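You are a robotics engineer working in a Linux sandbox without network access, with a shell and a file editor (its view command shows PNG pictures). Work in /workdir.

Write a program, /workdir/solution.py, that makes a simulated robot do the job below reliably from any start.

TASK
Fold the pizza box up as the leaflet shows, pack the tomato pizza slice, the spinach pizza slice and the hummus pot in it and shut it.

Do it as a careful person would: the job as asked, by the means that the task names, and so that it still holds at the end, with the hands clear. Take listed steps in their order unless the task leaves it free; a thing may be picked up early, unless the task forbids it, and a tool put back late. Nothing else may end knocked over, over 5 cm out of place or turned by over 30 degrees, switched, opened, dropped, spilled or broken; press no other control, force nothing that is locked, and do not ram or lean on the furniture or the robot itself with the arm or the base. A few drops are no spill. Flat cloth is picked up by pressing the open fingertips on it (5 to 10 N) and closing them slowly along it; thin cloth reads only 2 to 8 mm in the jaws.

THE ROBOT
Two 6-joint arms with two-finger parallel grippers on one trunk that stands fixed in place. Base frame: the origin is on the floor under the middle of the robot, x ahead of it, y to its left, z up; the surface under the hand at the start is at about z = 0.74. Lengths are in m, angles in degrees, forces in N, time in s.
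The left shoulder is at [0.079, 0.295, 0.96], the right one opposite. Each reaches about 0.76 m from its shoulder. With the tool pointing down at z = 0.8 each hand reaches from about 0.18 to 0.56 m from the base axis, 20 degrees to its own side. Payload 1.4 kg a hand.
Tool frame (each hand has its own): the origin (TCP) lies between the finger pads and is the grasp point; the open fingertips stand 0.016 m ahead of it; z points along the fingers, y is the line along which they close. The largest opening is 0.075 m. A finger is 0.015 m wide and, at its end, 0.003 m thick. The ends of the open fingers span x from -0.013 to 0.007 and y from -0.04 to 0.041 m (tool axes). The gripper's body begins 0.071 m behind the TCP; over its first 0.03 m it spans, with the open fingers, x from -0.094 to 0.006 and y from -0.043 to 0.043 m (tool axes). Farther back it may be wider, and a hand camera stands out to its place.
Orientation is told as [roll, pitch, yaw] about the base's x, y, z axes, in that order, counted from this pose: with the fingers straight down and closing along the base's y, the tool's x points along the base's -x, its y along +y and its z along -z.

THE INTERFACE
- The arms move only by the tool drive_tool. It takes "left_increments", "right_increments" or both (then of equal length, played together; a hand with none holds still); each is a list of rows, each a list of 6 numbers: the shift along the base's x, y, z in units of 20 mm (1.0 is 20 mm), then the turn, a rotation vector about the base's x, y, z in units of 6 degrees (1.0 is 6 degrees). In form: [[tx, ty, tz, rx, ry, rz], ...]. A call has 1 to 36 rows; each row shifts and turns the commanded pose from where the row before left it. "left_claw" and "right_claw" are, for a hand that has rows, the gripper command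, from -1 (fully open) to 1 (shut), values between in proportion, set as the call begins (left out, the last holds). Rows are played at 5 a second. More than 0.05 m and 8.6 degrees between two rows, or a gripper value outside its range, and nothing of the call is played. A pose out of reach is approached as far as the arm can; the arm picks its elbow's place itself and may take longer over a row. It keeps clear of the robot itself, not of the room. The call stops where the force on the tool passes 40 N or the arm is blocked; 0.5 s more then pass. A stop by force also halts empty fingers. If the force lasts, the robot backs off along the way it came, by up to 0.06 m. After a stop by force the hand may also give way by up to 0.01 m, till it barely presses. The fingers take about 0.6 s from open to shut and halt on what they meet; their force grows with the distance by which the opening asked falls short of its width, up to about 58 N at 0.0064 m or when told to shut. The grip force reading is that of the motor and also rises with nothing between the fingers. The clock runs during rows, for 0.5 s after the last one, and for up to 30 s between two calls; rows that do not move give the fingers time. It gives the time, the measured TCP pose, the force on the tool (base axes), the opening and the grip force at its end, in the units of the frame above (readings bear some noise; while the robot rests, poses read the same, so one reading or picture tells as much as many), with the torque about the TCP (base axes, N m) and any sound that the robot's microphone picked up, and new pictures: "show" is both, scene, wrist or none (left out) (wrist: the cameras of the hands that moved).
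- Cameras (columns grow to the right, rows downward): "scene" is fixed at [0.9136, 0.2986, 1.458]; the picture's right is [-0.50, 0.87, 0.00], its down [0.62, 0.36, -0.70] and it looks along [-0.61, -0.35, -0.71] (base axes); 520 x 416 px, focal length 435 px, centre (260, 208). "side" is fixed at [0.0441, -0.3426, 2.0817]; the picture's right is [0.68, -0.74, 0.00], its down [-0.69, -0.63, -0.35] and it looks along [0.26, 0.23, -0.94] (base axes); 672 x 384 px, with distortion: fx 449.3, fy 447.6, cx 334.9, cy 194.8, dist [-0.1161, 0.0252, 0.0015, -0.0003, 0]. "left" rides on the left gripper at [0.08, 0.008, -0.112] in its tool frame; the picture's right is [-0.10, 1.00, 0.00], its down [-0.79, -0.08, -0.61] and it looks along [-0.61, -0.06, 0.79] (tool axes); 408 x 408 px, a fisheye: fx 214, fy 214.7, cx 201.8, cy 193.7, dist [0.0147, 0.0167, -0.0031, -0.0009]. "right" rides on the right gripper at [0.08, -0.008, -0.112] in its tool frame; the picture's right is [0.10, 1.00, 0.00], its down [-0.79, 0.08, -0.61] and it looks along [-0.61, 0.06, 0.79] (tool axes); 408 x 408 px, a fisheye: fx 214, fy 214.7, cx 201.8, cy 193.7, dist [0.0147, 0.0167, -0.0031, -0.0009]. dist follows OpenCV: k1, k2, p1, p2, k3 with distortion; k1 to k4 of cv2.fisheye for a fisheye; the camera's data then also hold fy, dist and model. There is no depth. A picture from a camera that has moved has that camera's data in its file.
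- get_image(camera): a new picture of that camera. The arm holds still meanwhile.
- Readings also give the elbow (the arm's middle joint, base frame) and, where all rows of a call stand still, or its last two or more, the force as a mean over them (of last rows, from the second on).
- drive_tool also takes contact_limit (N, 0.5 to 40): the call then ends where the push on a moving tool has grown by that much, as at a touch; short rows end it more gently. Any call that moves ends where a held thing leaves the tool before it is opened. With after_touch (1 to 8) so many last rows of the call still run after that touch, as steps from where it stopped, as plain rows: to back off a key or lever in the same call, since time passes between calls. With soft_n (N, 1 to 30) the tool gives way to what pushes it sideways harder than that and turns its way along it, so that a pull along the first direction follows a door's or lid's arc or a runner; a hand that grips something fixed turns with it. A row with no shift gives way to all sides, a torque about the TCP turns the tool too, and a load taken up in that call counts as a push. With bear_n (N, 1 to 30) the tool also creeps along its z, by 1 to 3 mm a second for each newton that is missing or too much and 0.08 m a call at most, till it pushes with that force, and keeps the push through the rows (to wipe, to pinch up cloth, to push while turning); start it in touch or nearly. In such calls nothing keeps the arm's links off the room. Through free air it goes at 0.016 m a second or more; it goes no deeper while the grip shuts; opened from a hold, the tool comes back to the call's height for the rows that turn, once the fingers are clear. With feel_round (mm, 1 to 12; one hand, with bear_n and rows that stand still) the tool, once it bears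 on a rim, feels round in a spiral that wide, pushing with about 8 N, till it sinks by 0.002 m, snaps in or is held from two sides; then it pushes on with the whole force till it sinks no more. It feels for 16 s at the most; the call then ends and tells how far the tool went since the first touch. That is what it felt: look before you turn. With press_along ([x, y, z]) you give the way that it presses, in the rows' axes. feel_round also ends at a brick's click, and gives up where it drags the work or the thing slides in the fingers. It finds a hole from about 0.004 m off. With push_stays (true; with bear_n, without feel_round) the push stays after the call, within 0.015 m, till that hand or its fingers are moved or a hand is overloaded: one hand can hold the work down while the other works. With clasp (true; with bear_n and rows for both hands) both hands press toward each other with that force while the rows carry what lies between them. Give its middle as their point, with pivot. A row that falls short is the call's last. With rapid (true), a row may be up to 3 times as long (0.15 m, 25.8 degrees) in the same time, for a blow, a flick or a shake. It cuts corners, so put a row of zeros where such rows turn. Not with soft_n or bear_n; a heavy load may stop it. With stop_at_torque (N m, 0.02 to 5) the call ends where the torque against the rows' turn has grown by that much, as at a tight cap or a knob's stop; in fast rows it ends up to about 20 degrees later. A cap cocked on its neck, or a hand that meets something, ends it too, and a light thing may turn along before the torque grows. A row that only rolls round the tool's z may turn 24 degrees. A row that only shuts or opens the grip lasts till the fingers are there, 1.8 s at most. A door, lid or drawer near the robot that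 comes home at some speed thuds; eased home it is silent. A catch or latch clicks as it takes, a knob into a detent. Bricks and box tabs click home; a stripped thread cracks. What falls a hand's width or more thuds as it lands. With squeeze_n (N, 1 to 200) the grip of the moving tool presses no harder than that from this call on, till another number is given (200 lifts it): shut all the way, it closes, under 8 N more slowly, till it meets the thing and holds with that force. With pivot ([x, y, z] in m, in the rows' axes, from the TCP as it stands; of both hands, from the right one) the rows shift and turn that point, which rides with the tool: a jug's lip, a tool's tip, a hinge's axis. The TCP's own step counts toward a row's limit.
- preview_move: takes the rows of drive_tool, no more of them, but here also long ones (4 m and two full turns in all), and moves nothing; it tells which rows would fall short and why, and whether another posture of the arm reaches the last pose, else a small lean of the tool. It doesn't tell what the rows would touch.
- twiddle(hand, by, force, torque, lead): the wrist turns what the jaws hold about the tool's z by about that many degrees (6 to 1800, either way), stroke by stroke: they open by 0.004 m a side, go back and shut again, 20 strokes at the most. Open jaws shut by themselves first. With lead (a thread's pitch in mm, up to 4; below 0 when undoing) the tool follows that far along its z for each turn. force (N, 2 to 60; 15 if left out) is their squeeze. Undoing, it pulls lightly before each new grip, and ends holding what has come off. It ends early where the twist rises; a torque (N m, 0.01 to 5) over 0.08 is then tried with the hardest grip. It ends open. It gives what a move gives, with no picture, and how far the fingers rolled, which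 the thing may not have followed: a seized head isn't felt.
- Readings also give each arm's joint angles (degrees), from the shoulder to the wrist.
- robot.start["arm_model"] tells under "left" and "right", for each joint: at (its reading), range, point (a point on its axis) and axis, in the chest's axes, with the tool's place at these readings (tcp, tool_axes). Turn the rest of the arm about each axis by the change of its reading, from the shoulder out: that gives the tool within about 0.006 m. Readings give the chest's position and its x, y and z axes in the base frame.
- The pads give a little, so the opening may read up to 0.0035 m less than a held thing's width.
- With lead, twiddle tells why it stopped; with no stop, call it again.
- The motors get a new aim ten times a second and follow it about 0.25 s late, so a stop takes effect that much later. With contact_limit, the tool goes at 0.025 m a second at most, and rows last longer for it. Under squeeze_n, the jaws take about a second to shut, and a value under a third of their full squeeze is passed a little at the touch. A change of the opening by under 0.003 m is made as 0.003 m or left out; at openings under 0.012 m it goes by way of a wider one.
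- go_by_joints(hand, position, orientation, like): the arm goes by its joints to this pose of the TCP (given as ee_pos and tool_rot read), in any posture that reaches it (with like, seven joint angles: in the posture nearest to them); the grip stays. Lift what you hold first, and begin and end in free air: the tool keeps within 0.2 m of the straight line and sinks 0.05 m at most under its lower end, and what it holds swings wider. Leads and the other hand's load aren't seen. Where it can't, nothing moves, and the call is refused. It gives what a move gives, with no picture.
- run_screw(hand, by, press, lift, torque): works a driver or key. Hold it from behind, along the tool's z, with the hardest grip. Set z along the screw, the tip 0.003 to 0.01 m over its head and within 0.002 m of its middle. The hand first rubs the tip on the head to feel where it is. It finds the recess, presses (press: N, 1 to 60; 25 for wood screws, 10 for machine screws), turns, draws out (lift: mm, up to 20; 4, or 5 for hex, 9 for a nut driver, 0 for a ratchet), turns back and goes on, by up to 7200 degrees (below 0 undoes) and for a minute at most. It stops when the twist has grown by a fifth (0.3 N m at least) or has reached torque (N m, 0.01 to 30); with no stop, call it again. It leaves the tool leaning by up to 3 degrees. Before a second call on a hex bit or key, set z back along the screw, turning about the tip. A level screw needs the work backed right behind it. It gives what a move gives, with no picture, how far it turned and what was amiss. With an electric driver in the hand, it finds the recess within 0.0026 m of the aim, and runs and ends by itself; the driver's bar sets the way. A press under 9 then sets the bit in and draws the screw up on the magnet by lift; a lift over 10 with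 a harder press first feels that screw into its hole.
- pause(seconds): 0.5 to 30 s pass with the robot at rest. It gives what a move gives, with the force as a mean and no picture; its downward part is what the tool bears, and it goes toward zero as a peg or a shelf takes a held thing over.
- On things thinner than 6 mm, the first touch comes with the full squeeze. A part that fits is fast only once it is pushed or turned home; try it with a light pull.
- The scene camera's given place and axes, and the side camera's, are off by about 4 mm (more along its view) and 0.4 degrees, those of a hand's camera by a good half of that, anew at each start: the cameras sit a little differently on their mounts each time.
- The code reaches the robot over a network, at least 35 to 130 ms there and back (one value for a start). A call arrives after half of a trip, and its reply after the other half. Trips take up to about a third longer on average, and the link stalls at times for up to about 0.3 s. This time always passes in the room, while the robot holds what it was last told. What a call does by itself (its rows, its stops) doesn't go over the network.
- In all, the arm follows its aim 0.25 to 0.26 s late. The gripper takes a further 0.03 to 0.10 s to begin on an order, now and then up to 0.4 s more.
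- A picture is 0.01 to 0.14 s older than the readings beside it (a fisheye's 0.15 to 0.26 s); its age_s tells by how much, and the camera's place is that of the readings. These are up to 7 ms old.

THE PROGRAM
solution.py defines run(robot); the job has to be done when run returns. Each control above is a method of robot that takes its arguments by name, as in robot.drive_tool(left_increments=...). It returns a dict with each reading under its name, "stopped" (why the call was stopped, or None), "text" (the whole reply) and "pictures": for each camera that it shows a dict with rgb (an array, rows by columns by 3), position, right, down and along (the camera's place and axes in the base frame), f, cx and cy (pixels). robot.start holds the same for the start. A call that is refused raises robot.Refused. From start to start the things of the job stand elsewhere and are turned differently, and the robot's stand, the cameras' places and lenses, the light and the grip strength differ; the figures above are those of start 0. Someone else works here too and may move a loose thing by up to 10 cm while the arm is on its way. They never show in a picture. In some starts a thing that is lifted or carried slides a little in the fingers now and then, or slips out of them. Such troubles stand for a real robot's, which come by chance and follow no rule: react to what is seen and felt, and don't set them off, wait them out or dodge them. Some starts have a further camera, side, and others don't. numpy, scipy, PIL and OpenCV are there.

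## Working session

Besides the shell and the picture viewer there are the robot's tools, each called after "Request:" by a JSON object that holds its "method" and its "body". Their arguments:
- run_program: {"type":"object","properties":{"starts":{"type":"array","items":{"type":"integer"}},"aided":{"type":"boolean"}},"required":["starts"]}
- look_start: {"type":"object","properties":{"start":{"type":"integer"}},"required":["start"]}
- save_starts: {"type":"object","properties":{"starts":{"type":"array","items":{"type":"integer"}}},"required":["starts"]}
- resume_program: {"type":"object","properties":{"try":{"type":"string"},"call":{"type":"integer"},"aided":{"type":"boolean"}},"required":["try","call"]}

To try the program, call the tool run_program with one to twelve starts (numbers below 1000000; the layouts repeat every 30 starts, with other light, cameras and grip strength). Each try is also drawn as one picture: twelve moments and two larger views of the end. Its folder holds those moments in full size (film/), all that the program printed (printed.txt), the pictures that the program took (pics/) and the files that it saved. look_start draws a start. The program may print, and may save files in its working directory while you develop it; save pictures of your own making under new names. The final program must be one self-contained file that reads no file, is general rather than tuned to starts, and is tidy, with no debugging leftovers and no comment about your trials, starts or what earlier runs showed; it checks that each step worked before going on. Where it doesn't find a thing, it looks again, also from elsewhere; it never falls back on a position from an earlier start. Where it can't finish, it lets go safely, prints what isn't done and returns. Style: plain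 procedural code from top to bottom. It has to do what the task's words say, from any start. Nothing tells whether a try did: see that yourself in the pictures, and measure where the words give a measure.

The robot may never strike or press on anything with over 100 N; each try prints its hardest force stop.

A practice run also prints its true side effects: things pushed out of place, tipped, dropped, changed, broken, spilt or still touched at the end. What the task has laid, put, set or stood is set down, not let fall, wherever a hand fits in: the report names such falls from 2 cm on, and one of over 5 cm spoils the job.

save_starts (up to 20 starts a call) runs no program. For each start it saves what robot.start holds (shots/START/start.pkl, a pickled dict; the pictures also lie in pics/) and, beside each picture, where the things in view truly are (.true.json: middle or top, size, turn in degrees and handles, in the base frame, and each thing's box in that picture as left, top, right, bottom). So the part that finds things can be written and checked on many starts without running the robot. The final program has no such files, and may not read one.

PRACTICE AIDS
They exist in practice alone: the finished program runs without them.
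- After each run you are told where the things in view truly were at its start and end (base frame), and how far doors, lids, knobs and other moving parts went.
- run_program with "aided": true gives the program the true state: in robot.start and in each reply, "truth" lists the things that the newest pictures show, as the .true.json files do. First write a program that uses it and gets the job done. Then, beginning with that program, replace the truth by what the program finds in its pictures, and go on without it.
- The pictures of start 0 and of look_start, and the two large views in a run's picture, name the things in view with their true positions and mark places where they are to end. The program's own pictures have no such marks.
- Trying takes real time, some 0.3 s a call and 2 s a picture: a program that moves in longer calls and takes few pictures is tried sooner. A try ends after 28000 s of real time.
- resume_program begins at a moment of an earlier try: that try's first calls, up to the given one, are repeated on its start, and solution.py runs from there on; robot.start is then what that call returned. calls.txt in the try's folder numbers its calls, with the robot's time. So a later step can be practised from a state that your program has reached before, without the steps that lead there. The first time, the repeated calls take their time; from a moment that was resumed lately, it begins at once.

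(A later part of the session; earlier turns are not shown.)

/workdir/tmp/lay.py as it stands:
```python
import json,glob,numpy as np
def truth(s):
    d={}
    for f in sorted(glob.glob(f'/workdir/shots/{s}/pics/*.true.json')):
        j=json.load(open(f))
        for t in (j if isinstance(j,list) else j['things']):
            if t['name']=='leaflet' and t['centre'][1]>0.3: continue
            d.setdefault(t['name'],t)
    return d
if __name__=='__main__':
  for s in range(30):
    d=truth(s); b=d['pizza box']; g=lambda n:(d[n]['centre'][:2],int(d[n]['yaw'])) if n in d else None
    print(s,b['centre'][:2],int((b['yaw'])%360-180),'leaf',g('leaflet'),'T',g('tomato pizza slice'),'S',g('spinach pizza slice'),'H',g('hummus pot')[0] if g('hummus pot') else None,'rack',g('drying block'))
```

```bash
cd /workdir; ls; ls src tmp runs; wc -l src/*.py solution.py; cat src/a_geom.py src/c_arm.py
```

```text
pics
runs
shots
solution.py
src
start0
tmp
runs:
003_start0
004_start0
004_start5
005_start0
006_start0
007_start0
008_start0
009_start0
010_start0
011_start0
012_start0
013_start0
014_start0
015_start0
016_start0
017_start0
018_start0
019_start0
020_start0
021_start0

src:
__pycache__
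a_geom.py
b_track.py
c_arm.py
dev.py

tmp:
__pycache__
a.png
all0.png
all1.png
all2.png
calib.py
fits.pkl
flatfit.py
geo.py
lag.py
lag2.py
lag3.py
lag4.py
lay.py
maps.py
mont.py
ortho.py
p.sh
reach.py
reach2.py
s0_left.png
s0_right.png
s0_scene.png
s0_side.png
tips.py
  144 src/a_geom.py
  147 src/b_track.py
  192 src/c_arm.py
   74 src/dev.py
   36 solution.py
  593 total
import numpy as np
import cv2
from scipy.spatial.transform import Rotation


# ---------------------------------------------------------------- poses

def unit(v):
    v = np.asarray(v, float)
    return v / np.linalg.norm(v)


def turn(vector_deg):
    return Rotation.from_rotvec(np.asarray(vector_deg, float), degrees=True).as_matrix()


def turn_vector(matrix):
    return Rotation.from_matrix(matrix).as_rotvec(degrees=True)


def pose(position=(0, 0, 0), matrix=None):
    T = np.eye(4)
    T[:3, 3] = position
    if matrix is not None:
        T[:3, :3] = matrix
    return T


def inverse(T):
    return pose(-T[:3, :3].T @ T[:3, 3], T[:3, :3].T)


def apply(T, points):
    return np.asarray(points, float) @ T[:3, :3].T + T[:3, 3]


def about(point, vector_deg):
    """The motion that turns space about a line through a point."""
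    R = turn(vector_deg)
    return pose(np.asarray(point, float) - R @ np.asarray(point, float), R)


def tool_matrix(roll, pitch, yaw):
    return Rotation.from_euler("xyz", [roll, pitch, yaw], degrees=True).as_matrix() @ np.diag([-1.0, 1.0, -1.0])


def read_pose(reply, hand):
    return pose(reply[hand + "_ee_pos"], tool_matrix(*reply[hand + "_tool_rot"]))


# ---------------------------------------------------------------- cameras

def camera_pose(picture):
    axes = np.stack([picture["right"], picture["down"], picture["along"]], 1)
    u, _, vt = np.linalg.svd(axes)
    return pose(picture["position"], u @ vt)


def project(picture, points):
    """Pixels of points that are given in the camera's own frame."""
    x, y, z = points[..., 0], points[..., 1], points[..., 2]
    if picture.get("model") == "fisheye":
        k = picture["dist"]
        r = np.hypot(x, y) + 1e-12
        angle = np.minimum(np.arctan2(r, z), 1.5)
        a2 = angle * angle
        scale = angle * (1 + a2 * (k[0] + a2 * (k[1] + a2 * (k[2] + a2 * k[3])))) / r
        x, y = x * scale, y * scale
    else:
        z = np.maximum(z, 1e-3)
        x, y = np.clip(x / z, -1.5, 1.5), np.clip(y / z, -1.5, 1.5)
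        if picture.get("dist") is not None:
            k1, k2, p1, p2, k3 = picture["dist"]
            r2 = x * x + y * y
            scale = 1 + r2 * (k1 + r2 * (k2 + r2 * k3))
            x, y = (x * scale + 2 * p1 * x * y + p2 * (r2 + 2 * x * x),
                    y * scale + p1 * (r2 + 2 * y * y) + 2 * p2 * x * y)
    return np.stack([picture["f"] * x + picture["cx"], picture.get("fy", picture["f"]) * y + picture["cy"]], -1)


def sample(image, pixels):
    flat = pixels.reshape(-1, pixels.shape[-2], 2).astype(np.float32)
    values = cv2.remap(image, flat[..., 0], flat[..., 1], cv2.INTER_LINEAR, borderMode=cv2.BORDER_CONSTANT)
    return values.reshape(pixels.shape[:-1] + image.shape[2:])


# ---------------------------------------------------------------- the blank
# Box frame, in m: origin on the table under the floor's middle, x to the far side wall, y to the front wall.

CARD = 0.0026
MID = CARD / 2


def mirrored(half):
    return half + [(-x, y) for x, y in reversed(half)]


def blank_panels():
    """name: (parent, point on the crease, axis of the fold, outline), as the blank lies flat."""
    panels = {
        "floor": (None, (0, 0), (1, 0), mirrored([(91.5, -81.5), (91.5, 81.5)])),
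        "front": ("floor", (0, 81.5), (1, 0), mirrored([(91.5, 81.5), (91.5, 130.6)])),
        "top": ("front", (0, 130.6), (1, 0), mirrored([(88.2, 130.6), (88.2, 137.4)])),
        "inner": ("top", (0, 137.4), (1, 0), mirrored([(88.2, 137.4), (86.2, 184.2), (67, 184.2), (65, 187),
                                                        (35, 187), (33, 184.2)])),
        "back": ("floor", (0, -81.5), (-1, 0), mirrored([(91.5, -130.8), (91.5, -81.5)])),
        "lid": ("back", (0, -130.8), (-1, 0), mirrored([(87, -284.2), (87, -130.8)])),
        "flap": ("lid", (0, -284.2), (-1, 0), mirrored([(70.5, -324.5), (82, -284.2)])),
    }
    for name, s in (("far", 1), ("near", -1)):
        def side(points):
            return [(s * x, y) for x, y in points][::s]
        panels[name + " side"] = ("floor", (s * 91.5, 0), (0, -s),
                                  side([(91.5, -78.3), (140.6, -78.3), (140.6, 78.3), (91.5, 78.3)]))
        panels[name + " front ear"] = (name + " side", (0, 78.3), (1, 0),
                                       side([(94.5, 78.3), (138.8, 78.3), (138.8, 119), (128, 137.5), (94.5, 137.5)]))
        panels[name + " back ear"] = (name + " side", (0, -78.3), (-1, 0),
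                                      side([(94.5, -133.5), (128, -133.5), (138.8, -115), (138.8, -78.3), (94.5, -78.3)]))
        panels[name + " wing"] = ("lid", (s * 87, 0), (0, -s),
                                  side([(87, -275.7), (127.6, -261), (127.6, -180), (116.3, -157.7), (104.3, -143.7), (87, -135)]))
    return {name: (parent, np.array([*point, 0]) / 1000 + [0, 0, MID], np.array([*axis, 0.0]), np.array(outline) / 1000)
            for name, (parent, point, axis, outline) in panels.items()}


PANELS = blank_panels()
HINGES = [name for name in PANELS if name != "floor"]


def panel_poses(angles):
    """For each panel, the motion that takes it from where it lies flat to where it stands at these fold angles."""
    poses = {"floor": np.eye(4)}
    for name in HINGES:
        parent, point, axis, _ = PANELS[name]
        poses[name] = poses[parent] @ about(point, axis * angles.get(name, 0.0))
    return poses


def inside(outline, points):
    """Which of the points lie within a polygon."""
    a, b = outline, np.roll(outline, -1, 0)
    x, y = points[..., 0, None], points[..., 1, None]
    spans = (a[:, 1] > y) != (b[:, 1] > y)
    cross = a[:, 0] + (y - a[:, 1]) * (b[:, 0] - a[:, 0]) / (b[:, 1] - a[:, 1] + 1e-15)
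    return (spans & (x < cross)).sum(-1) % 2 == 1
from a_geom import *


# ---------------------------------------------------------------- the arms

HANDS = ("left", "right")
JOINTS = [0, 1, 3, 4, 5, 6]
STIFFNESS = np.array([80.0, 80, 80, 10, 10, 10])      # N m per radian
TIP = 0.016                                            # the fingertips stand this far ahead of the TCP
WIDEST = 0.075

world = {}                                             # the robot, its last reply and all that is known of the scene


def start_arms(robot):
    reply = robot.start
    world.update(robot=robot, reply=reply)
    for hand in HANDS:
        model = reply["arm_model"][hand]
        chest = pose(reply["chest position"], np.array(reply["chest axes"]).T)
        u, _, vt = np.linalg.svd(chest[:3, :3] @ np.array(model["tool_axes"]).T)
        world[hand] = {
            "points": apply(chest, np.array(model["point"])[JOINTS]),
            "axes": np.array([unit(chest[:3, :3] @ model["axis"][k]) for k in JOINTS]),
            "at": np.array(model["at"])[JOINTS], "range": np.array(model["range"])[JOINTS],
            "tool": pose(apply(chest, model["tcp"]), u @ vt),
            "command": read_pose(reply, hand),
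            "offset": np.zeros(6),                     # true joint angles less those read
            "usual offset": np.zeros(6),
            "lag": np.array([[0.33, 1.05, 0.45, 0.55, 0.75, 0.45], [-0.37, -1.15, -0.9, -0.47, -0.8, -0.6]]),
            "push": np.zeros(6),
        }


def forward(hand, joints):
    """The tool's pose at these joint angles, and its Jacobian."""
    arm = world[hand]
    T, points, axes = np.eye(4), [], []
    for point, axis, angle in zip(arm["points"], arm["axes"], joints - arm["at"]):
        points.append(apply(T, point))
        axes.append(T[:3, :3] @ axis)
        R = cv2.Rodrigues(axis * np.radians(angle))[0]
        T = T @ pose(point - R @ point, R)
    T = T @ arm["tool"]
    return T, np.hstack([np.cross(axes, T[:3, 3] - points), axes]).T


def pose_error(goal, T):
    return np.r_[goal[:3, 3] - T[:3, 3], cv2.Rodrigues(goal[:3, :3] @ T[:3, :3].T)[0].ravel()]


def solve(hand, goal, joints):
    """Joint angles for a tool pose, from a guess near by, and whether they meet it."""
    for _ in range(25):
        T, J = forward(hand, joints)
        error = pose_error(goal, T)
        if np.abs(error).max() < 2e-5:
            return joints, True
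        step = np.degrees(np.linalg.solve(J.T @ J + 1e-6 * np.eye(6), J.T @ error))
        joints = joints + step / max(1.0, np.abs(step).max() / 25)
    return joints, False


def read_joints(hand):
    reply = world["reply"]
    return solve(hand, read_pose(reply, hand), np.array(reply[hand + "_joint angles"])[JOINTS])[0]


def true_pose(hand):
    return forward(hand, read_joints(hand) + world[hand]["offset"])[0]


def tip_pose(point, matrix, finger=0, opening=0.0):
    """The tool's pose that has the fingertips (or one of them: -1 or 1 along the tool's y) at a point."""
    return pose(np.asarray(point, float) - matrix @ [0, finger * opening / 2, TIP], matrix)


def between(a, b, step, turn_step=4.0):
    """Poses from after a up to b, evenly spaced."""
    shift, spin = b[:3, 3] - a[:3, 3], turn_vector(b[:3, :3] @ a[:3, :3].T)
    count = int(max(1, np.ceil(np.linalg.norm(shift) / step), np.ceil(np.linalg.norm(spin) / turn_step)))
    return [pose(a[:3, 3] + shift * k / count, turn(spin * k / count) @ a[:3, :3]) for k in range(1, count + 1)]


def command_rows(hand, path, pushes):
    """Commands that make the soft, rubbing joints follow a path of true poses and push with the given forces."""
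    arm = world[hand]
    joints = [read_joints(hand) + arm["offset"]]
    for goal in path:
        joints.append(solve(hand, goal, joints[-1])[0])
    joints = np.array(joints)
    loads = [np.degrees(forward(hand, q)[1].T @ push / STIFFNESS) for q, push in zip(joints, [arm["push"]] + pushes)]
    steps = np.diff(joints, axis=0)
    middle, half = arm["lag"].mean(0), (arm["lag"][0] - arm["lag"][1]) / 2
    commands, lead = [], np.zeros(6)
    for k, step in enumerate(steps):
        ahead = steps[k:k + 3].sum(0) if k + 1 < len(steps) else steps[max(0, k - 2):].sum(0)
        lead = np.where(np.abs(ahead) > 0.06, np.sign(ahead), lead * 0.7)
        if k == 0:
            commands.append(joints[0] + middle + half * lead * 0.8 + loads[0])
        commands.append(joints[k + 1] + middle + half * lead + loads[k + 1])
    return [forward(hand, q - arm["offset"])[0] for q in commands], joints


def play(commands, claws=None, **options):
    """Send lists of commanded poses, one for each hand that moves. Gives whether all was played as asked."""
    rows = {}
    for hand, poses in commands.items():
        rows[hand], last = [], world[hand]["command"]
        for goal in poses:
            for T in between(last, goal, 0.045, 8.0):
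                error = pose_error(T, last)
                rows[hand].append(np.r_[error[:3] / 0.02, np.degrees(error[3:]) / 6].round(5).tolist())
                last = T
        world[hand]["command"] = last
    count = max(len(r) for r in rows.values())
    for first in range(0, count, 36):
        call = dict(options)
        if first + 36 < count:
            call.pop("show", None)
        for hand, r in rows.items():
            call[hand + "_increments"] = (r + [[0.0] * 6] * (count - len(r)))[first:first + 36]
            if claws and hand in claws:
                call[hand + "_claw"] = float(1 - 2 * claws[hand] / WIDEST)
        reply = world["reply"] = world["robot"].drive_tool(**call)
        if reply["stopped"] or "out of reach" in reply["text"]:
            print("stopped:", reply["stopped"], [l for l in reply["text"].split("\n") if "reach" in l])
            for hand in rows:
                world[hand]["command"] = read_pose(reply, hand)
            return False
    return True


def follow(hand, path, push=None, push_at=(0, 0, TIP), opening=None, rest=1, learn=False, **options):
    """Take the tool along true poses, one a row, while its push on the work goes over to the given force."""
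    arm = world[hand]
    forces = np.broadcast_to(np.zeros(3) if push is None else np.asarray(push, float), (len(path), 3))
    pushes = []
    for k, (T, force) in enumerate(zip(path, forces)):
        share = min(1, (k + 1) / min(len(path), 4))
        pushes.append(arm["push"] * (1 - share) + share * np.r_[force, np.cross(T[:3, :3] @ push_at, force)])
    commands, joints = command_rows(hand, path, list(pushes))
    arm["push"] = pushes[-1]
    done = play({hand: commands + commands[-1:] * rest}, None if opening is None else {hand: opening}, **options)
    if done and learn and len(joints) > 3:
        reached = read_joints(hand)
        lag = solve(hand, arm["command"], reached)[0] - reached
        last = joints[-1] - joints[-4]
        for j in np.where((np.abs(last) > 0.4) & (np.abs(last) < 5))[0]:
            way = int(last[j] < 0)
            arm["lag"][way, j] += 0.3 * np.clip(lag[j] - arm["lag"][way, j], -0.5, 0.5)
    return done


def eased(path):
    """The same path, with its last stretch taken more and more slowly."""
    if len(path) < 2:
        return path
    last = between(path[-2], path[-1], 1.0, 360)[-1]
    shift, spin = last[:3, 3] - path[-2][:3, 3], turn_vector(last[:3, :3] @ path[-2][:3, :3].T)
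    return path[:-1] + [pose(last[:3, 3] - shift * f, turn(-spin * f) @ last[:3, :3]) for f in (0.45, 0.15, 0.0)]


def move(hand, *goals, step=0.02, turn_step=5.0, **options):
    path, last = [], true_pose(hand)
    for goal in goals:
        path += between(last, goal, step, turn_step)
        last = goal
    return follow(hand, eased(path), learn=options.get("push") is None, **options)


def settle(hand, goal, within=0.0012, tries=4):
    """Nudge the tool till it is at its goal; a joint that has hardly any way to go is left where it is."""
    arm = world[hand]
    weight = np.array([1000, 1000, 700, 60, 60, 40.0])
    middle, half = arm["lag"].mean(0), (arm["lag"][0] - arm["lag"][1]) / 2
    for _ in range(tries):
        joints = read_joints(hand)
        T, J = forward(hand, joints + arm["offset"])
        error = pose_error(goal, T) * weight
        if np.linalg.norm(error[:3]) < within * 1000 and np.linalg.norm(error[3:]) < 1.5:
            break
        used = np.ones(6, bool)
        for _ in range(6):
            step = np.zeros(6)
            step[used] = np.degrees(np.linalg.lstsq(J[:, used] * weight[:, None], error, rcond=0.002)[0])
            size = np.where(used, np.abs(step), np.inf)
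            if size.min() > 0.2 or used.sum() == 2:
                break
            used[size.argmin()] = False
        aims = [joints + middle + f * step + g * half * np.sign(step) for f, g in ((0, 0.6), (0.6, 0.9), (1, 0.95))]
        play({hand: [forward(hand, q)[0] for q in aims]})
```

```bash
cd /workdir; cat src/b_track.py src/dev.py solution.py; cat tmp/p.sh tmp/mont.py
```

```text
from a_geom import *


# ---------------------------------------------------------------- fitting the box to pictures

def rim_samples(step=0.004):
    """Points along the cut edges of the blank: panel number, place, direction and outward normal."""
    rows = []
    for number, (_, _, _, outline) in enumerate(PANELS.values()):
        for a, b in zip(outline, np.roll(outline, -1, 0)):
            length = np.linalg.norm(b - a)
            along = (b - a) / length
            out = np.array([along[1], -along[0]])
            count = int(length / step)
            for i in range(count if length > 0.008 else 0):
                point = a + (b - a) * (i + 0.5) / count
                if not any(inside(panel[3], point + out * 0.0005) for panel in PANELS.values()):
                    rows.append([number, *point, MID, *along, 0, *out, 0])
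    rows = np.array(rows)
    return rows[:, 0].astype(int), rows[:, 1:4], rows[:, 4:7], rows[:, 7:10]


RIM_PANEL, RIM_POINT, RIM_ALONG, RIM_OUT = rim_samples()


def chain(name):
    return [] if name == "floor" else chain(PANELS[name][0]) + [name]


MOVED_BY = np.array([[hinge in chain(name) for hinge in HINGES] for name in PANELS])


def first_hit(poses, eye, points, skip):
    """For rays from the eye through the points: how far along they first meet a panel (1 is at the point)."""
    nearest = np.full(len(points), np.inf)
    for number, name in enumerate(PANELS):
        back = inverse(poses[name])
        start = apply(back, eye)
        ray = apply(back, points) - start
        face = CARD if start[2] > MID else 0.0
        t = (face - start[2]) / (ray[:, 2] + 1e-12)
        hit = (t > 0) & (skip != number) & inside(PANELS[name][3], start[:2] + t[:, None] * ray[:, :2])
        nearest = np.where(hit, np.minimum(nearest, t), nearest)
    return nearest


def rim_in_space(box, angles, eye):
    """The rim points as seen from the eye: places on the silhouette, directions, normals, and the panels' poses."""
    poses = {name: box @ T for name, T in panel_poses(angles).items()}
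    T = np.array(list(poses.values()))[RIM_PANEL]
    R = T[:, :3, :3]
    point = np.einsum("nij,nj->ni", R, RIM_POINT) + T[:, :3, 3]
    along, out = np.einsum("nij,nj->ni", R, RIM_ALONG), np.einsum("nij,nj->ni", R, RIM_OUT)
    sight = eye - point
    facing = np.sign((sight * R[:, :, 2]).sum(1))
    point = point - (np.sign((sight * out).sum(1)) * facing * MID)[:, None] * R[:, :, 2]
    return point, along, out, poses


def prepare(picture):
    """Brightness for finding edges, and a map of what is neither the robot's dark body nor outside the lens."""
    rgb = picture["rgb"].astype(np.float32)
    light = cv2.GaussianBlur(0.4 * rgb[..., 1] + 0.6 * rgb[..., 2], (0, 0), 0.6)
    soft = cv2.GaussianBlur(rgb, (0, 0), 1.0)
    dark = soft[..., 0] < 55
    return light, 1 - cv2.dilate(dark.astype(np.uint8), np.ones((5, 5), np.uint8)).astype(np.float32)


def find_rim(view, box, angles, reach):
    """Look for the card's edge across each visible rim point. Gives the points' numbers, pixels and directions."""
    picture, eye, back = view["picture"], view["pose"][:3, 3], inverse(view["pose"])
    point, along, out, poses = rim_in_space(box, angles, eye)
    pixel = project(picture, apply(back, point))
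    tangent = project(picture, apply(back, point + along * 1e-3)) - pixel
    outward = project(picture, apply(back, point + out * 1e-3)) - pixel
    normal = np.stack([tangent[:, 1], -tangent[:, 0]], 1) / (np.linalg.norm(tangent, axis=1)[:, None] + 1e-9)
    normal *= np.where((normal * outward).sum(1) < 0, -1, 1)[:, None]
    height, width = picture["rgb"].shape[:2]
    seen = (pixel > 3).all(1) & (pixel < [width - 4, height - 4]).all(1) & (apply(back, point)[:, 2] > 0.01)
    seen &= first_hit(poses, eye, point, RIM_PANEL) > 1 - 0.002 / np.linalg.norm(point - eye, axis=1)
    aside = np.cross(along, point - eye)
    aside *= (np.sign((aside * out).sum(1)) / (np.linalg.norm(aside, axis=1) + 1e-12))[:, None]
    clear = np.isinf(first_hit(poses, eye, point + aside * 0.002, RIM_PANEL))
    clear &= np.isinf(first_hit(poses, eye, point + aside * 0.005, RIM_PANEL))
    index = np.where(seen & clear)[0]
    if len(index) == 0:
        return index, pixel[index], normal[index], 0
    steps = np.arange(-reach - 3, reach + 3.01, 0.5)
    line = pixel[index, None] + steps[None, :, None] * normal[index, None]
    light, free = sample(view["light"], line), sample(view["free"], line) > 0.9
    slope = ((light[:, 4:] - light[:, :-4]) / (np.median(light, 1)[:, None] + 20))[:, 2:-2]
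    slope *= free[:, :-8] & free[:, 8:] & free[:, 4:-4]
    steps = steps[4:-4]
    j = np.clip(np.argmax(slope * np.exp(-0.3 * (steps / reach) ** 2), 1), 1, len(steps) - 2)
    i = np.arange(len(j))
    a, b, c = slope[i, j - 1], slope[i, j], slope[i, j + 1]
    shift = steps[j] + 0.5 * np.clip(0.5 * (a - c) / (a - 2 * b + c - 1e-9), -1, 1)
    good = (b > 0.1) & (a > 0) & (c > 0)
    found = pixel[index] + shift[:, None] * normal[index]
    return index[good], found[good], normal[index][good], int(free[:, free.shape[1] // 2].sum())


def fit_box(views, box, angles, box_spread, angle_spread, reaches=(16, 10, 6, 4, 3, 3)):
    """Adjust the box's pose, its fold angles and the cameras' poses till the card's edges match the pictures."""
    size = 6 + len(HINGES)
    prior = np.zeros((size + 6 * len(views),) * 2)
    spreads = np.r_[box_spread, [angle_spread.get(name, 0.3) for name in HINGES]]
    prior[:size, :size] = np.diag(spreads ** -2.0)
    for k, view in enumerate(views):
        prior[size + 6 * k:size + 6 * k + 6, size + 6 * k:size + 6 * k + 6] = np.linalg.inv(view["covariance"])
    angles, moved = dict(angles), np.zeros(len(prior))
    for reach in reaches:
        matches = [find_rim(view, box, angles, reach) for view in views]
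        scale = max(0.6, reach / 5)
        for _ in range(3):
            rows, errors = [], []
            for k, (view, (index, found, normal, _)) in enumerate(zip(views, matches)):
                back = inverse(view["pose"])
                point, _, _, poses = rim_in_space(box, angles, view["pose"][:3, 3])
                point = point[index]
                pixel = project(view["picture"], apply(back, point))
                slope = np.stack([((project(view["picture"], apply(back, point + d)) - pixel) * normal).sum(1) / 1e-4
                                  for d in np.eye(3) * 1e-4], 1)
                row = np.zeros((len(index), len(prior)))
                row[:, :3], row[:, 3:6] = slope, np.radians(np.cross(point - box[:3, 3], slope))
                for j, name in enumerate(HINGES):
                    parent, crease, axis, _ = PANELS[name]
                    lever = np.cross(poses[parent][:3, :3] @ axis, point - apply(poses[parent], crease))
                    row[:, 6 + j] = np.radians((lever * slope).sum(1)) * MOVED_BY[RIM_PANEL[index], j]
                row[:, size + 6 * k:size + 6 * k + 3] = -slope
                row[:, size + 6 * k + 3:size + 6 * k + 6] = -np.radians(np.cross(point - view["centre"], slope))
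                rows.append(row)
                errors.append(((pixel - found) * normal).sum(1))
            J, error = np.vstack(rows), np.concatenate(errors)
            weight = 0.25 / (scale ** 2 + error ** 2)
            information = J.T @ (J * weight[:, None]) + prior
            step = -np.linalg.solve(information, J.T @ (weight * error) + prior @ moved)
            moved += step
            box = pose(step[:3]) @ about(box[:3, 3], step[3:6]) @ box
            for j, name in enumerate(HINGES):
                angles[name] = angles.get(name, 0.0) + step[6 + j]
            for k, view in enumerate(views):
                d = step[size + 6 * k:size + 6 * k + 6]
                view["pose"] = pose(d[:3]) @ about(view["centre"], d[3:]) @ view["pose"]
    for view, match, error in zip(views, matches, errors):
        view["matched"], view["expected"] = match[0][np.abs(error) < 1.0], match[3]
    return box, angles, np.sqrt(np.diag(np.linalg.inv(information)))
from a_geom import *
from b_track import *
from c_arm import *
import pickle, copy, os
np.set_printoptions(suppress=True,linewidth=200,precision=2)
TRUE={'pizza box right side':'near side','pizza box left side':'far side','pizza box right front ear':'near front ear','pizza box left front ear':'far front ear','pizza box right back ear':'near back ear','pizza box left back ear':'far back ear','pizza box front wall':'front','pizza box wall top':'top','pizza box inner wall':'inner','pizza box back wall':'back','pizza box lid':'lid','pizza box lid flap':'flap','pizza box right lid wing':'near wing','pizza box left lid wing':'far wing'}
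def take_truth(reply):
    for t in reply.get('truth',[]):
        if t['name'] in TRUE: world['true angles'][TRUE[t['name']]]=t['now']
        if t['name']=='pizza box': world['true box']=t
def short(a): return {k:round(float(v),1) for k,v in a.items() if abs(v)>0.9}
LOG=[]
def dev_start(robot,state=None,call=None):
    world['base']=0
    if state:
        w=pickle.load(open(state,'rb')); world.update(w); world.update(robot=robot,reply=robot.start); world['base']=(call or w['call'])
        for h in HANDS: world[h]['push']=np.r_[world[h]['push'],0,0,0][:6]
        return
    start_arms(robot); world['true angles']={}; take_truth(robot.start); b=world['true box']
    world['box']=pose([*b['centre'][:2],0.74],turn([0,0,b['yaw']-180])); world['angles']={}
    for h in HANDS: look(h,first=True)
def save(name):
    world['call']=world['base']+world['robot']._n-1
    pickle.dump({k:v for k,v in world.items() if k not in('robot',)},open(name+'.pkl','wb')); print('saved',name,'at call',world['call'])
def make_view(hand,picture,spread):
    arm=world[hand]; q=read_joints(hand); T,J=forward(hand,q+arm['offset'])
    mount=inverse(read_pose(world['reply'],hand))@camera_pose(picture)
    A=J*np.r_[[np.pi/180]*3,[1]*3][:,None]
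    light,free=prepare(picture)
    return dict(picture=picture,pose=T@mount,mount=mount,centre=T[:3,3],light=light,free=free,covariance=A@np.diag((spread*np.array([.3,.5,.5,.8,.8,.8]))**2)@A.T+np.diag([1e-3]*3+[.1]*3)**2)
def look(hand,first=False,tag=''):
    if not first: world['reply']=dict(world['reply'],**world['robot'].get_image(camera=hand))
    reply=world['reply']; take_truth(reply)
    v=make_view(hand,reply['pictures'][hand],3 if first else 1)
    b=world['true box']; B=pose([*b['centre'][:2],0.74],turn([0,0,b['yaw']-180]))
    ang=dict(world['true angles'])
    before=true_pose(hand)
    LOG.append(dict(hand=hand,reply=reply,view={k:copy.copy(x) for k,x in v.items() if k not in('light','free')},box=B,angles=dict(ang),tag=tag))
    B2,a2,sd=fit_box([v],B,ang,[.0005,.0005,.0002,.1,.1,.3],{},reaches=(25,16,10,6,4,3,3) if first else (10,6,4,3,3))
    T=v['pose']@inverse(v['mount']); q=read_joints(hand)
    if len(v['matched'])>40: world[hand]['offset']=solve(hand,T,q)[0]-q
    world['box']=B2; world['angles']=ang
    LOG[-1].update(pose=v['pose'],box2=B2)
    Tb=inverse(B2)@true_pose(hand); o=reply[hand+'_opening']
    print('look',tag,hand,len(v['matched']),'/',v['expected'],'corr',(pose_error(true_pose(hand),before)[:3]*1000).round(1),'tips',(apply(Tb,[[0,-o/2,TIP],[0,o/2,TIP]])*1000).round(1).tolist(),short(ang),b['centre'],b['yaw'],b['tilt'],'F',reply[hand+'_force'],'g',reply[hand+'_grasp_force'])
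def dump(): pickle.dump(LOG,open('log.pkl','wb'))
def mm(*a): return np.array(a,float)/1000
def inbox(point,rpy,finger=0,opening=0): return world['box']@tip_pose(np.array(point)/1000,tool_matrix(*rpy),finger,opening)
def RM(yaw,*turns):
    R=tool_matrix(0,0,yaw)
    for t in turns: R=turn(t)@R
    return R
def at(point,R,finger=0,opening=0): return world['box']@tip_pose(np.array(point)/1000,R,finger,opening/1000)
def peek(hand,tag=''):
    world['reply']=dict(world['reply'],**world['robot'].get_image(camera=hand)); r=world['reply']; take_truth(r); b=world['true box']
    print(tag,short(world['true angles']),b['centre'][:2],b['yaw'],b['tilt'] or '',rd(hand))

def tp(point,R,local=(0,0,16)): return world['box']@pose(np.array(point)/1000-R@(np.array(local)/1000),R)
def err(h,G): print('   err',(world['box'][:3,:3].T@pose_error(G,true_pose(h))[:3]*1000).round(1))
def where(h,local=(0,0,16)): return (apply(inverse(world['box'])@true_pose(h),np.array(local)/1000)*1000).round(1)

def cosd(a): return np.cos(np.radians(a))
def sind(a): return np.sin(np.radians(a))
def rd(h): r=world['reply']; return f"w {r[h+'_opening']*1000:.1f} g {r[h+'_grasp_force']} F {r[h+'_force']}"

import builtins
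def quiet():
    """send prints to a file of their own, so the run's reply stays short"""
    f=open('out.txt','w'); old=builtins.print
    def p(*a,**k): k['file']=f; old(*a,**k); f.flush()
    import c_arm,dev,sys
    for m in list(sys.modules.values()):
        if getattr(m,'__file__',None) and '/workdir/src' in m.__file__: m.print=p
    return p
import sys; sys.path.insert(0,'/workdir/src')
from dev import *
print=quiet()
def stroke(h,name,L,t,sense,d,top,sq=16,pr=24,wend=0.0,step=4,close=8):
    parent,point,axis,_=PANELS[name]
    def frame():
        P=world['box']@panel_poses(world['angles'])[parent]; k=P[:3,:3]@axis; n=P[:3,2]; o=np.cross(n,k)
        return apply(P,point+axis*t),k,o,n
    def G(z,a,w):
        c,k,o,n=frame(); y=sense*o; R=turn(k*a)@np.stack([np.cross(y,-n),y,-n],1)
        return tip_pose(c-o*d+n*(z+MID),R,-sense,w)
    s=world['angles'].get(name,0); a0=-2 if s<8 else 3
    hi=max(0.008,L*sind(s)*0+0.008)
    move(h,G(L*sind(s)+0.012,a0,.075),opening=0.075,squeeze_n=200); look(h)
    move(h,G(hi,a0,.075),step=0.01); settle(h,G(hi,a0,.075)); move(h,G(0,a0,.075),step=0.003,push=[0,0,0])
    at_=(0,0,TIP) if s<8 else (0,-sense*0.037,TIP)
    follow(h,[G(0,a0,.075)]*4,push=[0,0,-pr],push_at=at_,rest=2)
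    play({h:[world[h]['command']]*close},{h:wend},squeeze_n=sq); peek(h,'closed')
    c,k,o,n=frame(); w=world['reply'][h+'_opening']; T0=true_pose(h); piv=apply(T0,[0,-sense*w/2,TIP])
    for a in range(step,top+1,step):
        w=world['reply'][h+'_opening']
        ok=follow(h,[tip_pose(piv,turn(k*(a-f*step))@T0[:3,:3],-sense,w) for f in (.75,.5,.25,0)],push=[0,0,-pr],push_at=(0,-sense*w/2,TIP))
        peek(h,f'roll {a} {np.degrees(np.arccos(-true_pose(h)[2,2])):.0f}')
        if not ok or world['reply'][h+'_opening']<max(0.004,wend+0.002): break
    T=true_pose(h); w=world['reply'][h+'_opening']
    follow(h,[T]*3+[pose(n*z)@T for z in (.002,.004,.006)],push=[0,0,0],opening=min(w+0.008,.075),squeeze_n=200); play({h:[world[h]['command']]*2},{h:.075}); peek(h,'open')
    move(h,T@pose([0,0,-0.045]),G(0.06,0,.075)); look(h)
def run(robot):
    dev_start(robot,'/workdir/runs/015_start0/hover.pkl')
    h='right'
    stroke(h,'far side',.049,0,-1,0.002,42,sq=17,pr=25,step=6); save('s1')
    s=world['angles']['far side']
    stroke(h,'far side',.049,0,-1,0.070-.049*cosd(s),36,sq=10,pr=22,wend=0.025,step=4,close=8); save('s2')
    s=world['angles']['far side']
    stroke(h,'far side',.049,0,-1,0.070-.049*cosd(s),32,sq=10,pr=22,wend=0.025,step=4,close=8); save('s3')
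    dump()
#!/bin/bash
# print the newest run's output, compactly
d=$(ls -d /workdir/runs/* | tail -1); sed -e 's/np.float64//g' -e "s/'//g" -e 's/, 0.741\]/]/' $d/out.txt | head -${1:-200} | cut -c1-${2:-220}
import sys,cv2,numpy as np
# usage: mont.py cols scale file[:x0,y0,x1,y1] ...
cols=int(sys.argv[1]); sc=float(sys.argv[2]); ims=[]
for f in sys.argv[3:]:
    f,_,c=f.partition(':'); im=cv2.imread(f)
    if c: x0,y0,x1,y1=map(int,c.split(',')); im=im[y0:y1,x0:x1]
    im=cv2.resize(im,None,fx=sc,fy=sc,interpolation=cv2.INTER_CUBIC); cv2.putText(im,f.split('/')[-1][:-4],(3,14),0,0.5,(0,0,255),1); ims.append(im)
H=max(i.shape[0] for i in ims);W=max(i.shape[1] for i in ims)
ims=[cv2.copyMakeBorder(i,0,H-i.shape[0],0,W-i.shape[1],0) for i in ims]
while len(ims)%cols: ims.append(ims[0]*0)
cv2.imwrite('/workdir/tmp/a.png',np.vstack([np.hstack(ims[r:r+cols]) for r in range(0,len(ims),cols)]))
```

View /workdir/start0/pics/000_scene.png

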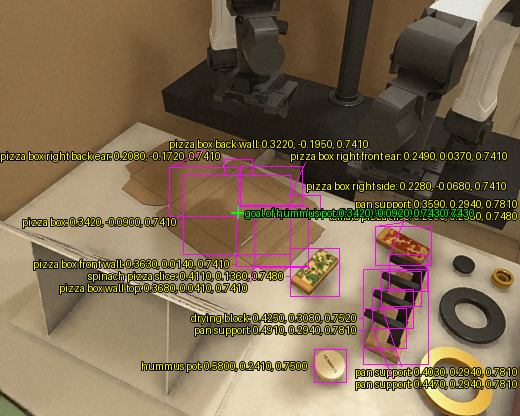

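```bash
cd /workdir; python3 tmp/lay.py; cat tmp/reach.py; ls runs/017_start0 runs/017_start0/pics | head -60; cat tmp/flatfit.py
```

```text
0 [0.342, -0.09] -11 leaf None T ([0.26, 0.268], 170) S ([0.411, 0.136], -100) H [0.58, 0.241] rack ([0.425, 0.308], -90)
1 [0.458, -0.256] -16 leaf None T ([0.575, 0.103], 177) S ([0.463, 0.088], 120) H [0.353, 0.138] rack None
2 [0.433, -0.16] 18 leaf None T ([0.351, 0.131], -61) S ([0.591, 0.051], -79) H [0.64, -0.034] rack None
3 [0.407, -0.19] -5 leaf None T ([0.272, 0.158], 161) S ([0.474, 0.101], -12) H [0.616, 0.213] rack None
4 [0.491, -0.015] 22 leaf None T ([0.382, 0.283], -16) S ([0.521, 0.248], -113) H [0.633, 0.173] rack None
5 [0.397, -0.103] 21 leaf None T ([0.259, 0.2], 24) S ([0.404, 0.176], 72) H [0.589, 0.119] rack ([0.425, 0.308], -90)
6 [0.467, -0.195] -17 leaf None T ([0.413, 0.104], 150) S ([0.582, 0.051], -97) H [0.722, 0.125] rack None
7 [0.459, -0.171] -20 leaf None T ([0.36, 0.145], -29) S ([0.687, 0.049], 29) H [0.591, 0.056] rack None
8 [0.424, -0.109] 20 leaf None T ([0.349, 0.16], -122) S ([0.502, 0.089], -116) H [0.645, 0.088] rack None
9 [0.452, -0.178] -11 leaf None T ([0.363, 0.098], 111) S ([0.496, 0.054], -104) H [0.601, 0.039] rack ([0.525, 0.158], -90)
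10 [0.498, -0.061] 5 leaf None T ([0.418, 0.335], -42) S ([0.636, 0.198], 4) H [0.441, 0.215] rack None
11 [0.367, -0.184] 9 leaf None T ([0.42, 0.155], -94) S ([0.541, 0.013], 45) H [0.601, 0.128] rack None
12 [0.511, -0.16] -21 leaf None T ([0.342, 0.173], 49) S ([0.495, 0.155], -18) H [0.624, 0.238] rack None
13 [0.488, -0.26] 9 leaf None T ([0.54, 0.026], 126) S ([0.686, -0.092], -175) H [0.653, 0.013] rack None
14 [0.429, -0.143] -39 leaf None T ([0.331, 0.203], 167) S ([0.458, 0.129], -101) H [0.589, 0.051] rack ([0.475, 0.258], -90)
15 [0.363, -0.054] 15 leaf None T ([0.342, 0.187], -78) S ([0.25, 0.279], -95) H [0.462, 0.172] rack None
16 [0.474, -0.191] -8 leaf None T ([0.316, 0.094], 41) S ([0.451, 0.049], -80) H [0.309, 0.248] rack ([0.475, 0.258], -90)
17 [0.4, -0.163] 9 leaf None T ([0.333, 0.171], 178) S ([0.435, 0.13], -134) H [0.595, 0.078] rack None
18 [0.464, -0.076] -11 leaf None T ([0.352, 0.223], 156) S ([0.751, 0.155], -111) H [0.64, 0.117] rack ([0.525, 0.258], -90)
19 [0.503, -0.166] 0 leaf None T ([0.398, 0.042], 162) S ([0.504, 0.083], -33) H [0.64, 0.05] rack None
20 [0.453, -0.101] 7 leaf None T ([0.373, 0.178], -4) S ([0.525, 0.131], -103) H [0.601, 0.21] rack None
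21 [0.339, -0.117] -14 leaf None T ([0.302, 0.148], -65) S ([0.447, 0.133], 21) H [0.57, 0.214] rack None
22 [0.411, 0.02] -7 leaf None T ([0.315, 0.29], -130) S ([0.534, 0.253], -93) H [0.688, 0.189] rack None
23 [0.428, -0.204] -24 leaf None T ([0.379, 0.079], -173) S ([0.566, 0.077], 176) H [0.717, 0.188] rack None
24 [0.509, -0.148] -27 leaf None T ([0.4, 0.105], 125) S ([0.59, 0.11], -100) H [0.741, 0.125] rack ([0.575, 0.208], -90)
25 [0.476, -0.189] -1 leaf None T ([0.337, 0.105], 10) S ([0.475, 0.074], -115) H [0.62, 0.035] rack None
26 [0.434, -0.175] -24 leaf None T ([0.307, 0.162], 53) S ([0.509, 0.075], -88) H [0.605, 0.158] rack None
27 [0.471, -0.19] -4 leaf None T ([0.321, 0.158], -88) S ([0.345, 0.068], -112) H [0.519, 0.144] rack ([0.475, 0.258], -90)
28 [0.387, -0.124] 4 leaf None T ([0.326, 0.181], -153) S ([0.573, 0.091], 11) H [0.711, 0.115] rack None
29 [0.452, -0.122] -24 leaf None T ([0.383, 0.239], -170) S ([0.574, 0.12], 164) H [0.374, 0.123] rack None
import pickle,sys,numpy as np
sys.path.insert(0,'/workdir/src')
from dev import *
class R: start=pickle.load(open('/workdir/shots/0/start.pkl','rb'))
start_arms(R)
def ik(h,T):
    a=world[h]; best=None
    az=np.degrees(np.arctan2(T[1,3]-a['points'][0][1],T[0,3]-a['points'][0][0]))
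    for q6 in (-90,0,90):
        q=np.array([az*(1 if h=='right' else -1),45,90,45,90,q6]); q,ok=solve(h,T,q)
        q[5]=(q[5]+180)%360-180
        m=np.minimum(q-a['range'][:,0],a['range'][:,1]-q).min()
        if ok and (best is None or m>best[0]): best=(m,q)
    return best
if __name__=='__main__':
    print(world['left']['axes'].round(2),world['left']['range'])
    h='right'
    for yaw in (0,90,-90):
      for tilt in (-20,-10,0,10,20,30,45):
        ok=[]
        for r in np.arange(0.1,0.8,0.02):
            b=ik(h,tip_pose([0.06+r,-0.3,0.745],turn([0,-tilt,0])@tool_matrix(0,0,yaw)))
            if b and b[0]>3 and b[1][2]<165: ok.append(r)
        print('yaw',yaw,'tilt',tilt,np.round([min(ok),max(ok)],2) if ok else None, ik(h,tip_pose([0.06+max(ok),-0.3,0.745],turn([0,-tilt,0])@tool_matrix(0,0,yaw)))[1] if ok else '')
runs/017_start0:
bent.pkl
calls.txt
end.pkl
film
film.png
log.pkl
pics
printed.txt
solution.py

runs/017_start0/pics:
041_right.json
041_right.png
044_right.json
044_right.png
047_right.json
047_right.png
049_right.json
049_right.png
051_right.json
051_right.png
054_right.json
054_right.png
056_right.json
056_right.png
058_right.json
058_right.png
061_right.json
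061_right.png
063_right.json
063_right.png
065_right.json
065_right.png
068_right.json
068_right.png
069_scene.json
069_scene.png
071_right.json
071_right.png
073_right.json
073_right.png
076_right.json
076_right.png
078_right.json
078_right.png
081_right.json
081_right.png
083_right.json
083_right.png
086_right.json
086_right.png
import sys; sys.path.insert(0,'/workdir/src')
from a_geom import *
import pickle
def flat_samples(step=0.004):
    out=[]
    for n,(par,pt,ax,o) in PANELS.items():
        for k,(a,b) in enumerate(zip(o,np.roll(o,-1,0))):
            L=np.linalg.norm(b-a); t=(b-a)/L; nn=np.array([t[1],-t[0]])
            m=int(L/step)
            for i in range(m):
                p=a+(b-a)*(i+.5)/m
                if min(np.linalg.norm(p-a),np.linalg.norm(p-b))<0.002: continue
                if any(inside(P[3],p+nn*d) for P in PANELS.values() for d in (0.001,0.006)): continue
                out.append((p,t,nn,(n,k)))
    return out
S=flat_samples()
P=np.array([[*s[0],0] for s in S]);Tn=np.array([[*s[1],0] for s in S]);N=np.array([[*s[2],0] for s in S])
def fit(pic,C,ranges=(25,16,10,6,4,3,3)):
    rgb=pic['rgb'].astype(np.float32)
    L=cv2.GaussianBlur(rgb[...,2]*0.6+rgb[...,1]*0.4,(0,0),0.6)
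    hsv=cv2.GaussianBlur(rgb,(0,0),1.0)
    dark=cv2.dilate((hsv[...,0]<55).astype(np.uint8),np.ones((5,5),np.uint8)).astype(np.float32)
    for r in ranges:
        eye=C[:3,3]
        Q=P.copy(); vis=((eye-P)*N).sum(1)>0
        Q[:,2]=np.where(vis,0,CARD)
        Ci=inverse(C); q=project(pic,apply(Ci,Q)); t=project(pic,apply(Ci,Q+Tn*1e-3))-q; n3=project(pic,apply(Ci,Q+N*1e-3))-q
        n=np.stack([t[:,1],-t[:,0]],1); n/=np.linalg.norm(n,axis=1)[:,None]+1e-9; n*=np.sign((n*n3).sum(1))[:,None]
        s=np.arange(-r-3,r+3.01,0.5)
        pts=q[:,None]+s[None,:,None]*n[:,None]
        prof=sample(L,pts); dk=sample(1-dark,pts)
        g=(prof[:,4:]-prof[:,:-4])/(np.median(prof,1)[:,None]+20)
        good=(dk[:,:-8]>.9)&(dk[:,8:]>.9)&(dk[:,4:-4]>.9)
        g=g[:,2:-2]*good; ss=s[4:-4]
        j=np.clip(np.argmax(g*np.exp(-0.3*(ss/r)**2),1),1,len(ss)-2); i=np.arange(len(j))
        a,b,c=g[i,j-1],g[i,j],g[i,j+1]
        off=ss[j]+0.5*np.clip(0.5*(a-c)/(a-2*b+c-1e-9),-1,1)
        ok=(b>0.1)&(a>0)&(c>0)
        tgt=q+off[:,None]*n
        for it in range(3):
            def res(x): 
                Cx=pose(x[:3])@about(C[:3,3],x[3:])@C
                return ((project(pic,apply(inverse(Cx),Q))-tgt)*n).sum(1)[ok],Cx
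            r0,_=res(np.zeros(6)); eps=np.array([1e-4]*3+[.02]*3)
            J=np.stack([(res(np.eye(6)[k]*eps[k])[0]-r0)/eps[k] for k in range(6)],1)
            sc=max(0.5,r/5); w=1/(1+(r0/sc)**2)
            H=J.T@(J*w[:,None])/sc**2+np.diag(1/np.array([.01]*3+[2]*3)**2)
            x=-np.linalg.solve(H,J.T@(w*r0)/sc**2); r1,C=res(x)
    pixmm=np.abs((n3*n).sum(1))
    return C,ok,r1,pixmm,q,np.sqrt(np.diag(np.linalg.inv(H)))
def boxpose(st):
    b=[t for t in st['truth'] if t['name']=='pizza box'][0]
    return pose([*b['centre'][:2],0.74],turn([0,0,b['yaw']-180]))
if __name__=='__main__':
    import collections
    acc=collections.defaultdict(list); out={}; ims=[]
    for run in sys.argv[1:]:
        log=pickle.load(open(run+'/log.pkl','rb')); B=boxpose(log[0]); out[run]=[]
        for k,st in enumerate(log):
            for h in ('left','right'):
                if h not in st['pictures']: continue
                pic=st['pictures'][h]; C0=inverse(B)@camera_pose(pic)
                C,ok,r,pm,q,sd=fit(pic,C0)
                T0=read_pose(st,h); T=B@C@inverse(camera_pose(pic))@T0
                inl=(abs(r)<1).sum()
                print(k,h,ok.sum(),inl,np.median(abs(r)).round(2),((T-T0)[:3,3]*1000).round(1),turn_vector(T[:3,:3]@T0[:3,:3].T).round(1),(sd[:3]*1000).round(1))
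                if inl>50 and inl>0.75*ok.sum():
                    out[run].append((k,h,T,sd,st))
                    for i,rr in zip(np.where(ok)[0],r):
                        if pm[i]>0.7: acc[S[i][3]].append(-rr/pm[i])
                if k%5==1:
                    im=cv2.resize(pic['rgb'][:250,:,::-1],None,fx=1.5,fy=1.5)
                    for p,o in zip(q,ok): cv2.circle(im,(int(p[0]*1.5+.75),int(p[1]*1.5+.75)),1,(0,255,0) if o else (0,0,255),-1)
                    ims.append(im)
    for k in acc: print(k,len(acc[k]),np.median(acc[k]).round(2),end='; ')
    pickle.dump(out,open('/workdir/tmp/fits.pkl','wb'))
    cv2.imwrite('/workdir/tmp/a.png',np.vstack([np.hstack(ims[:3]),np.hstack(ims[3:6])]))
```

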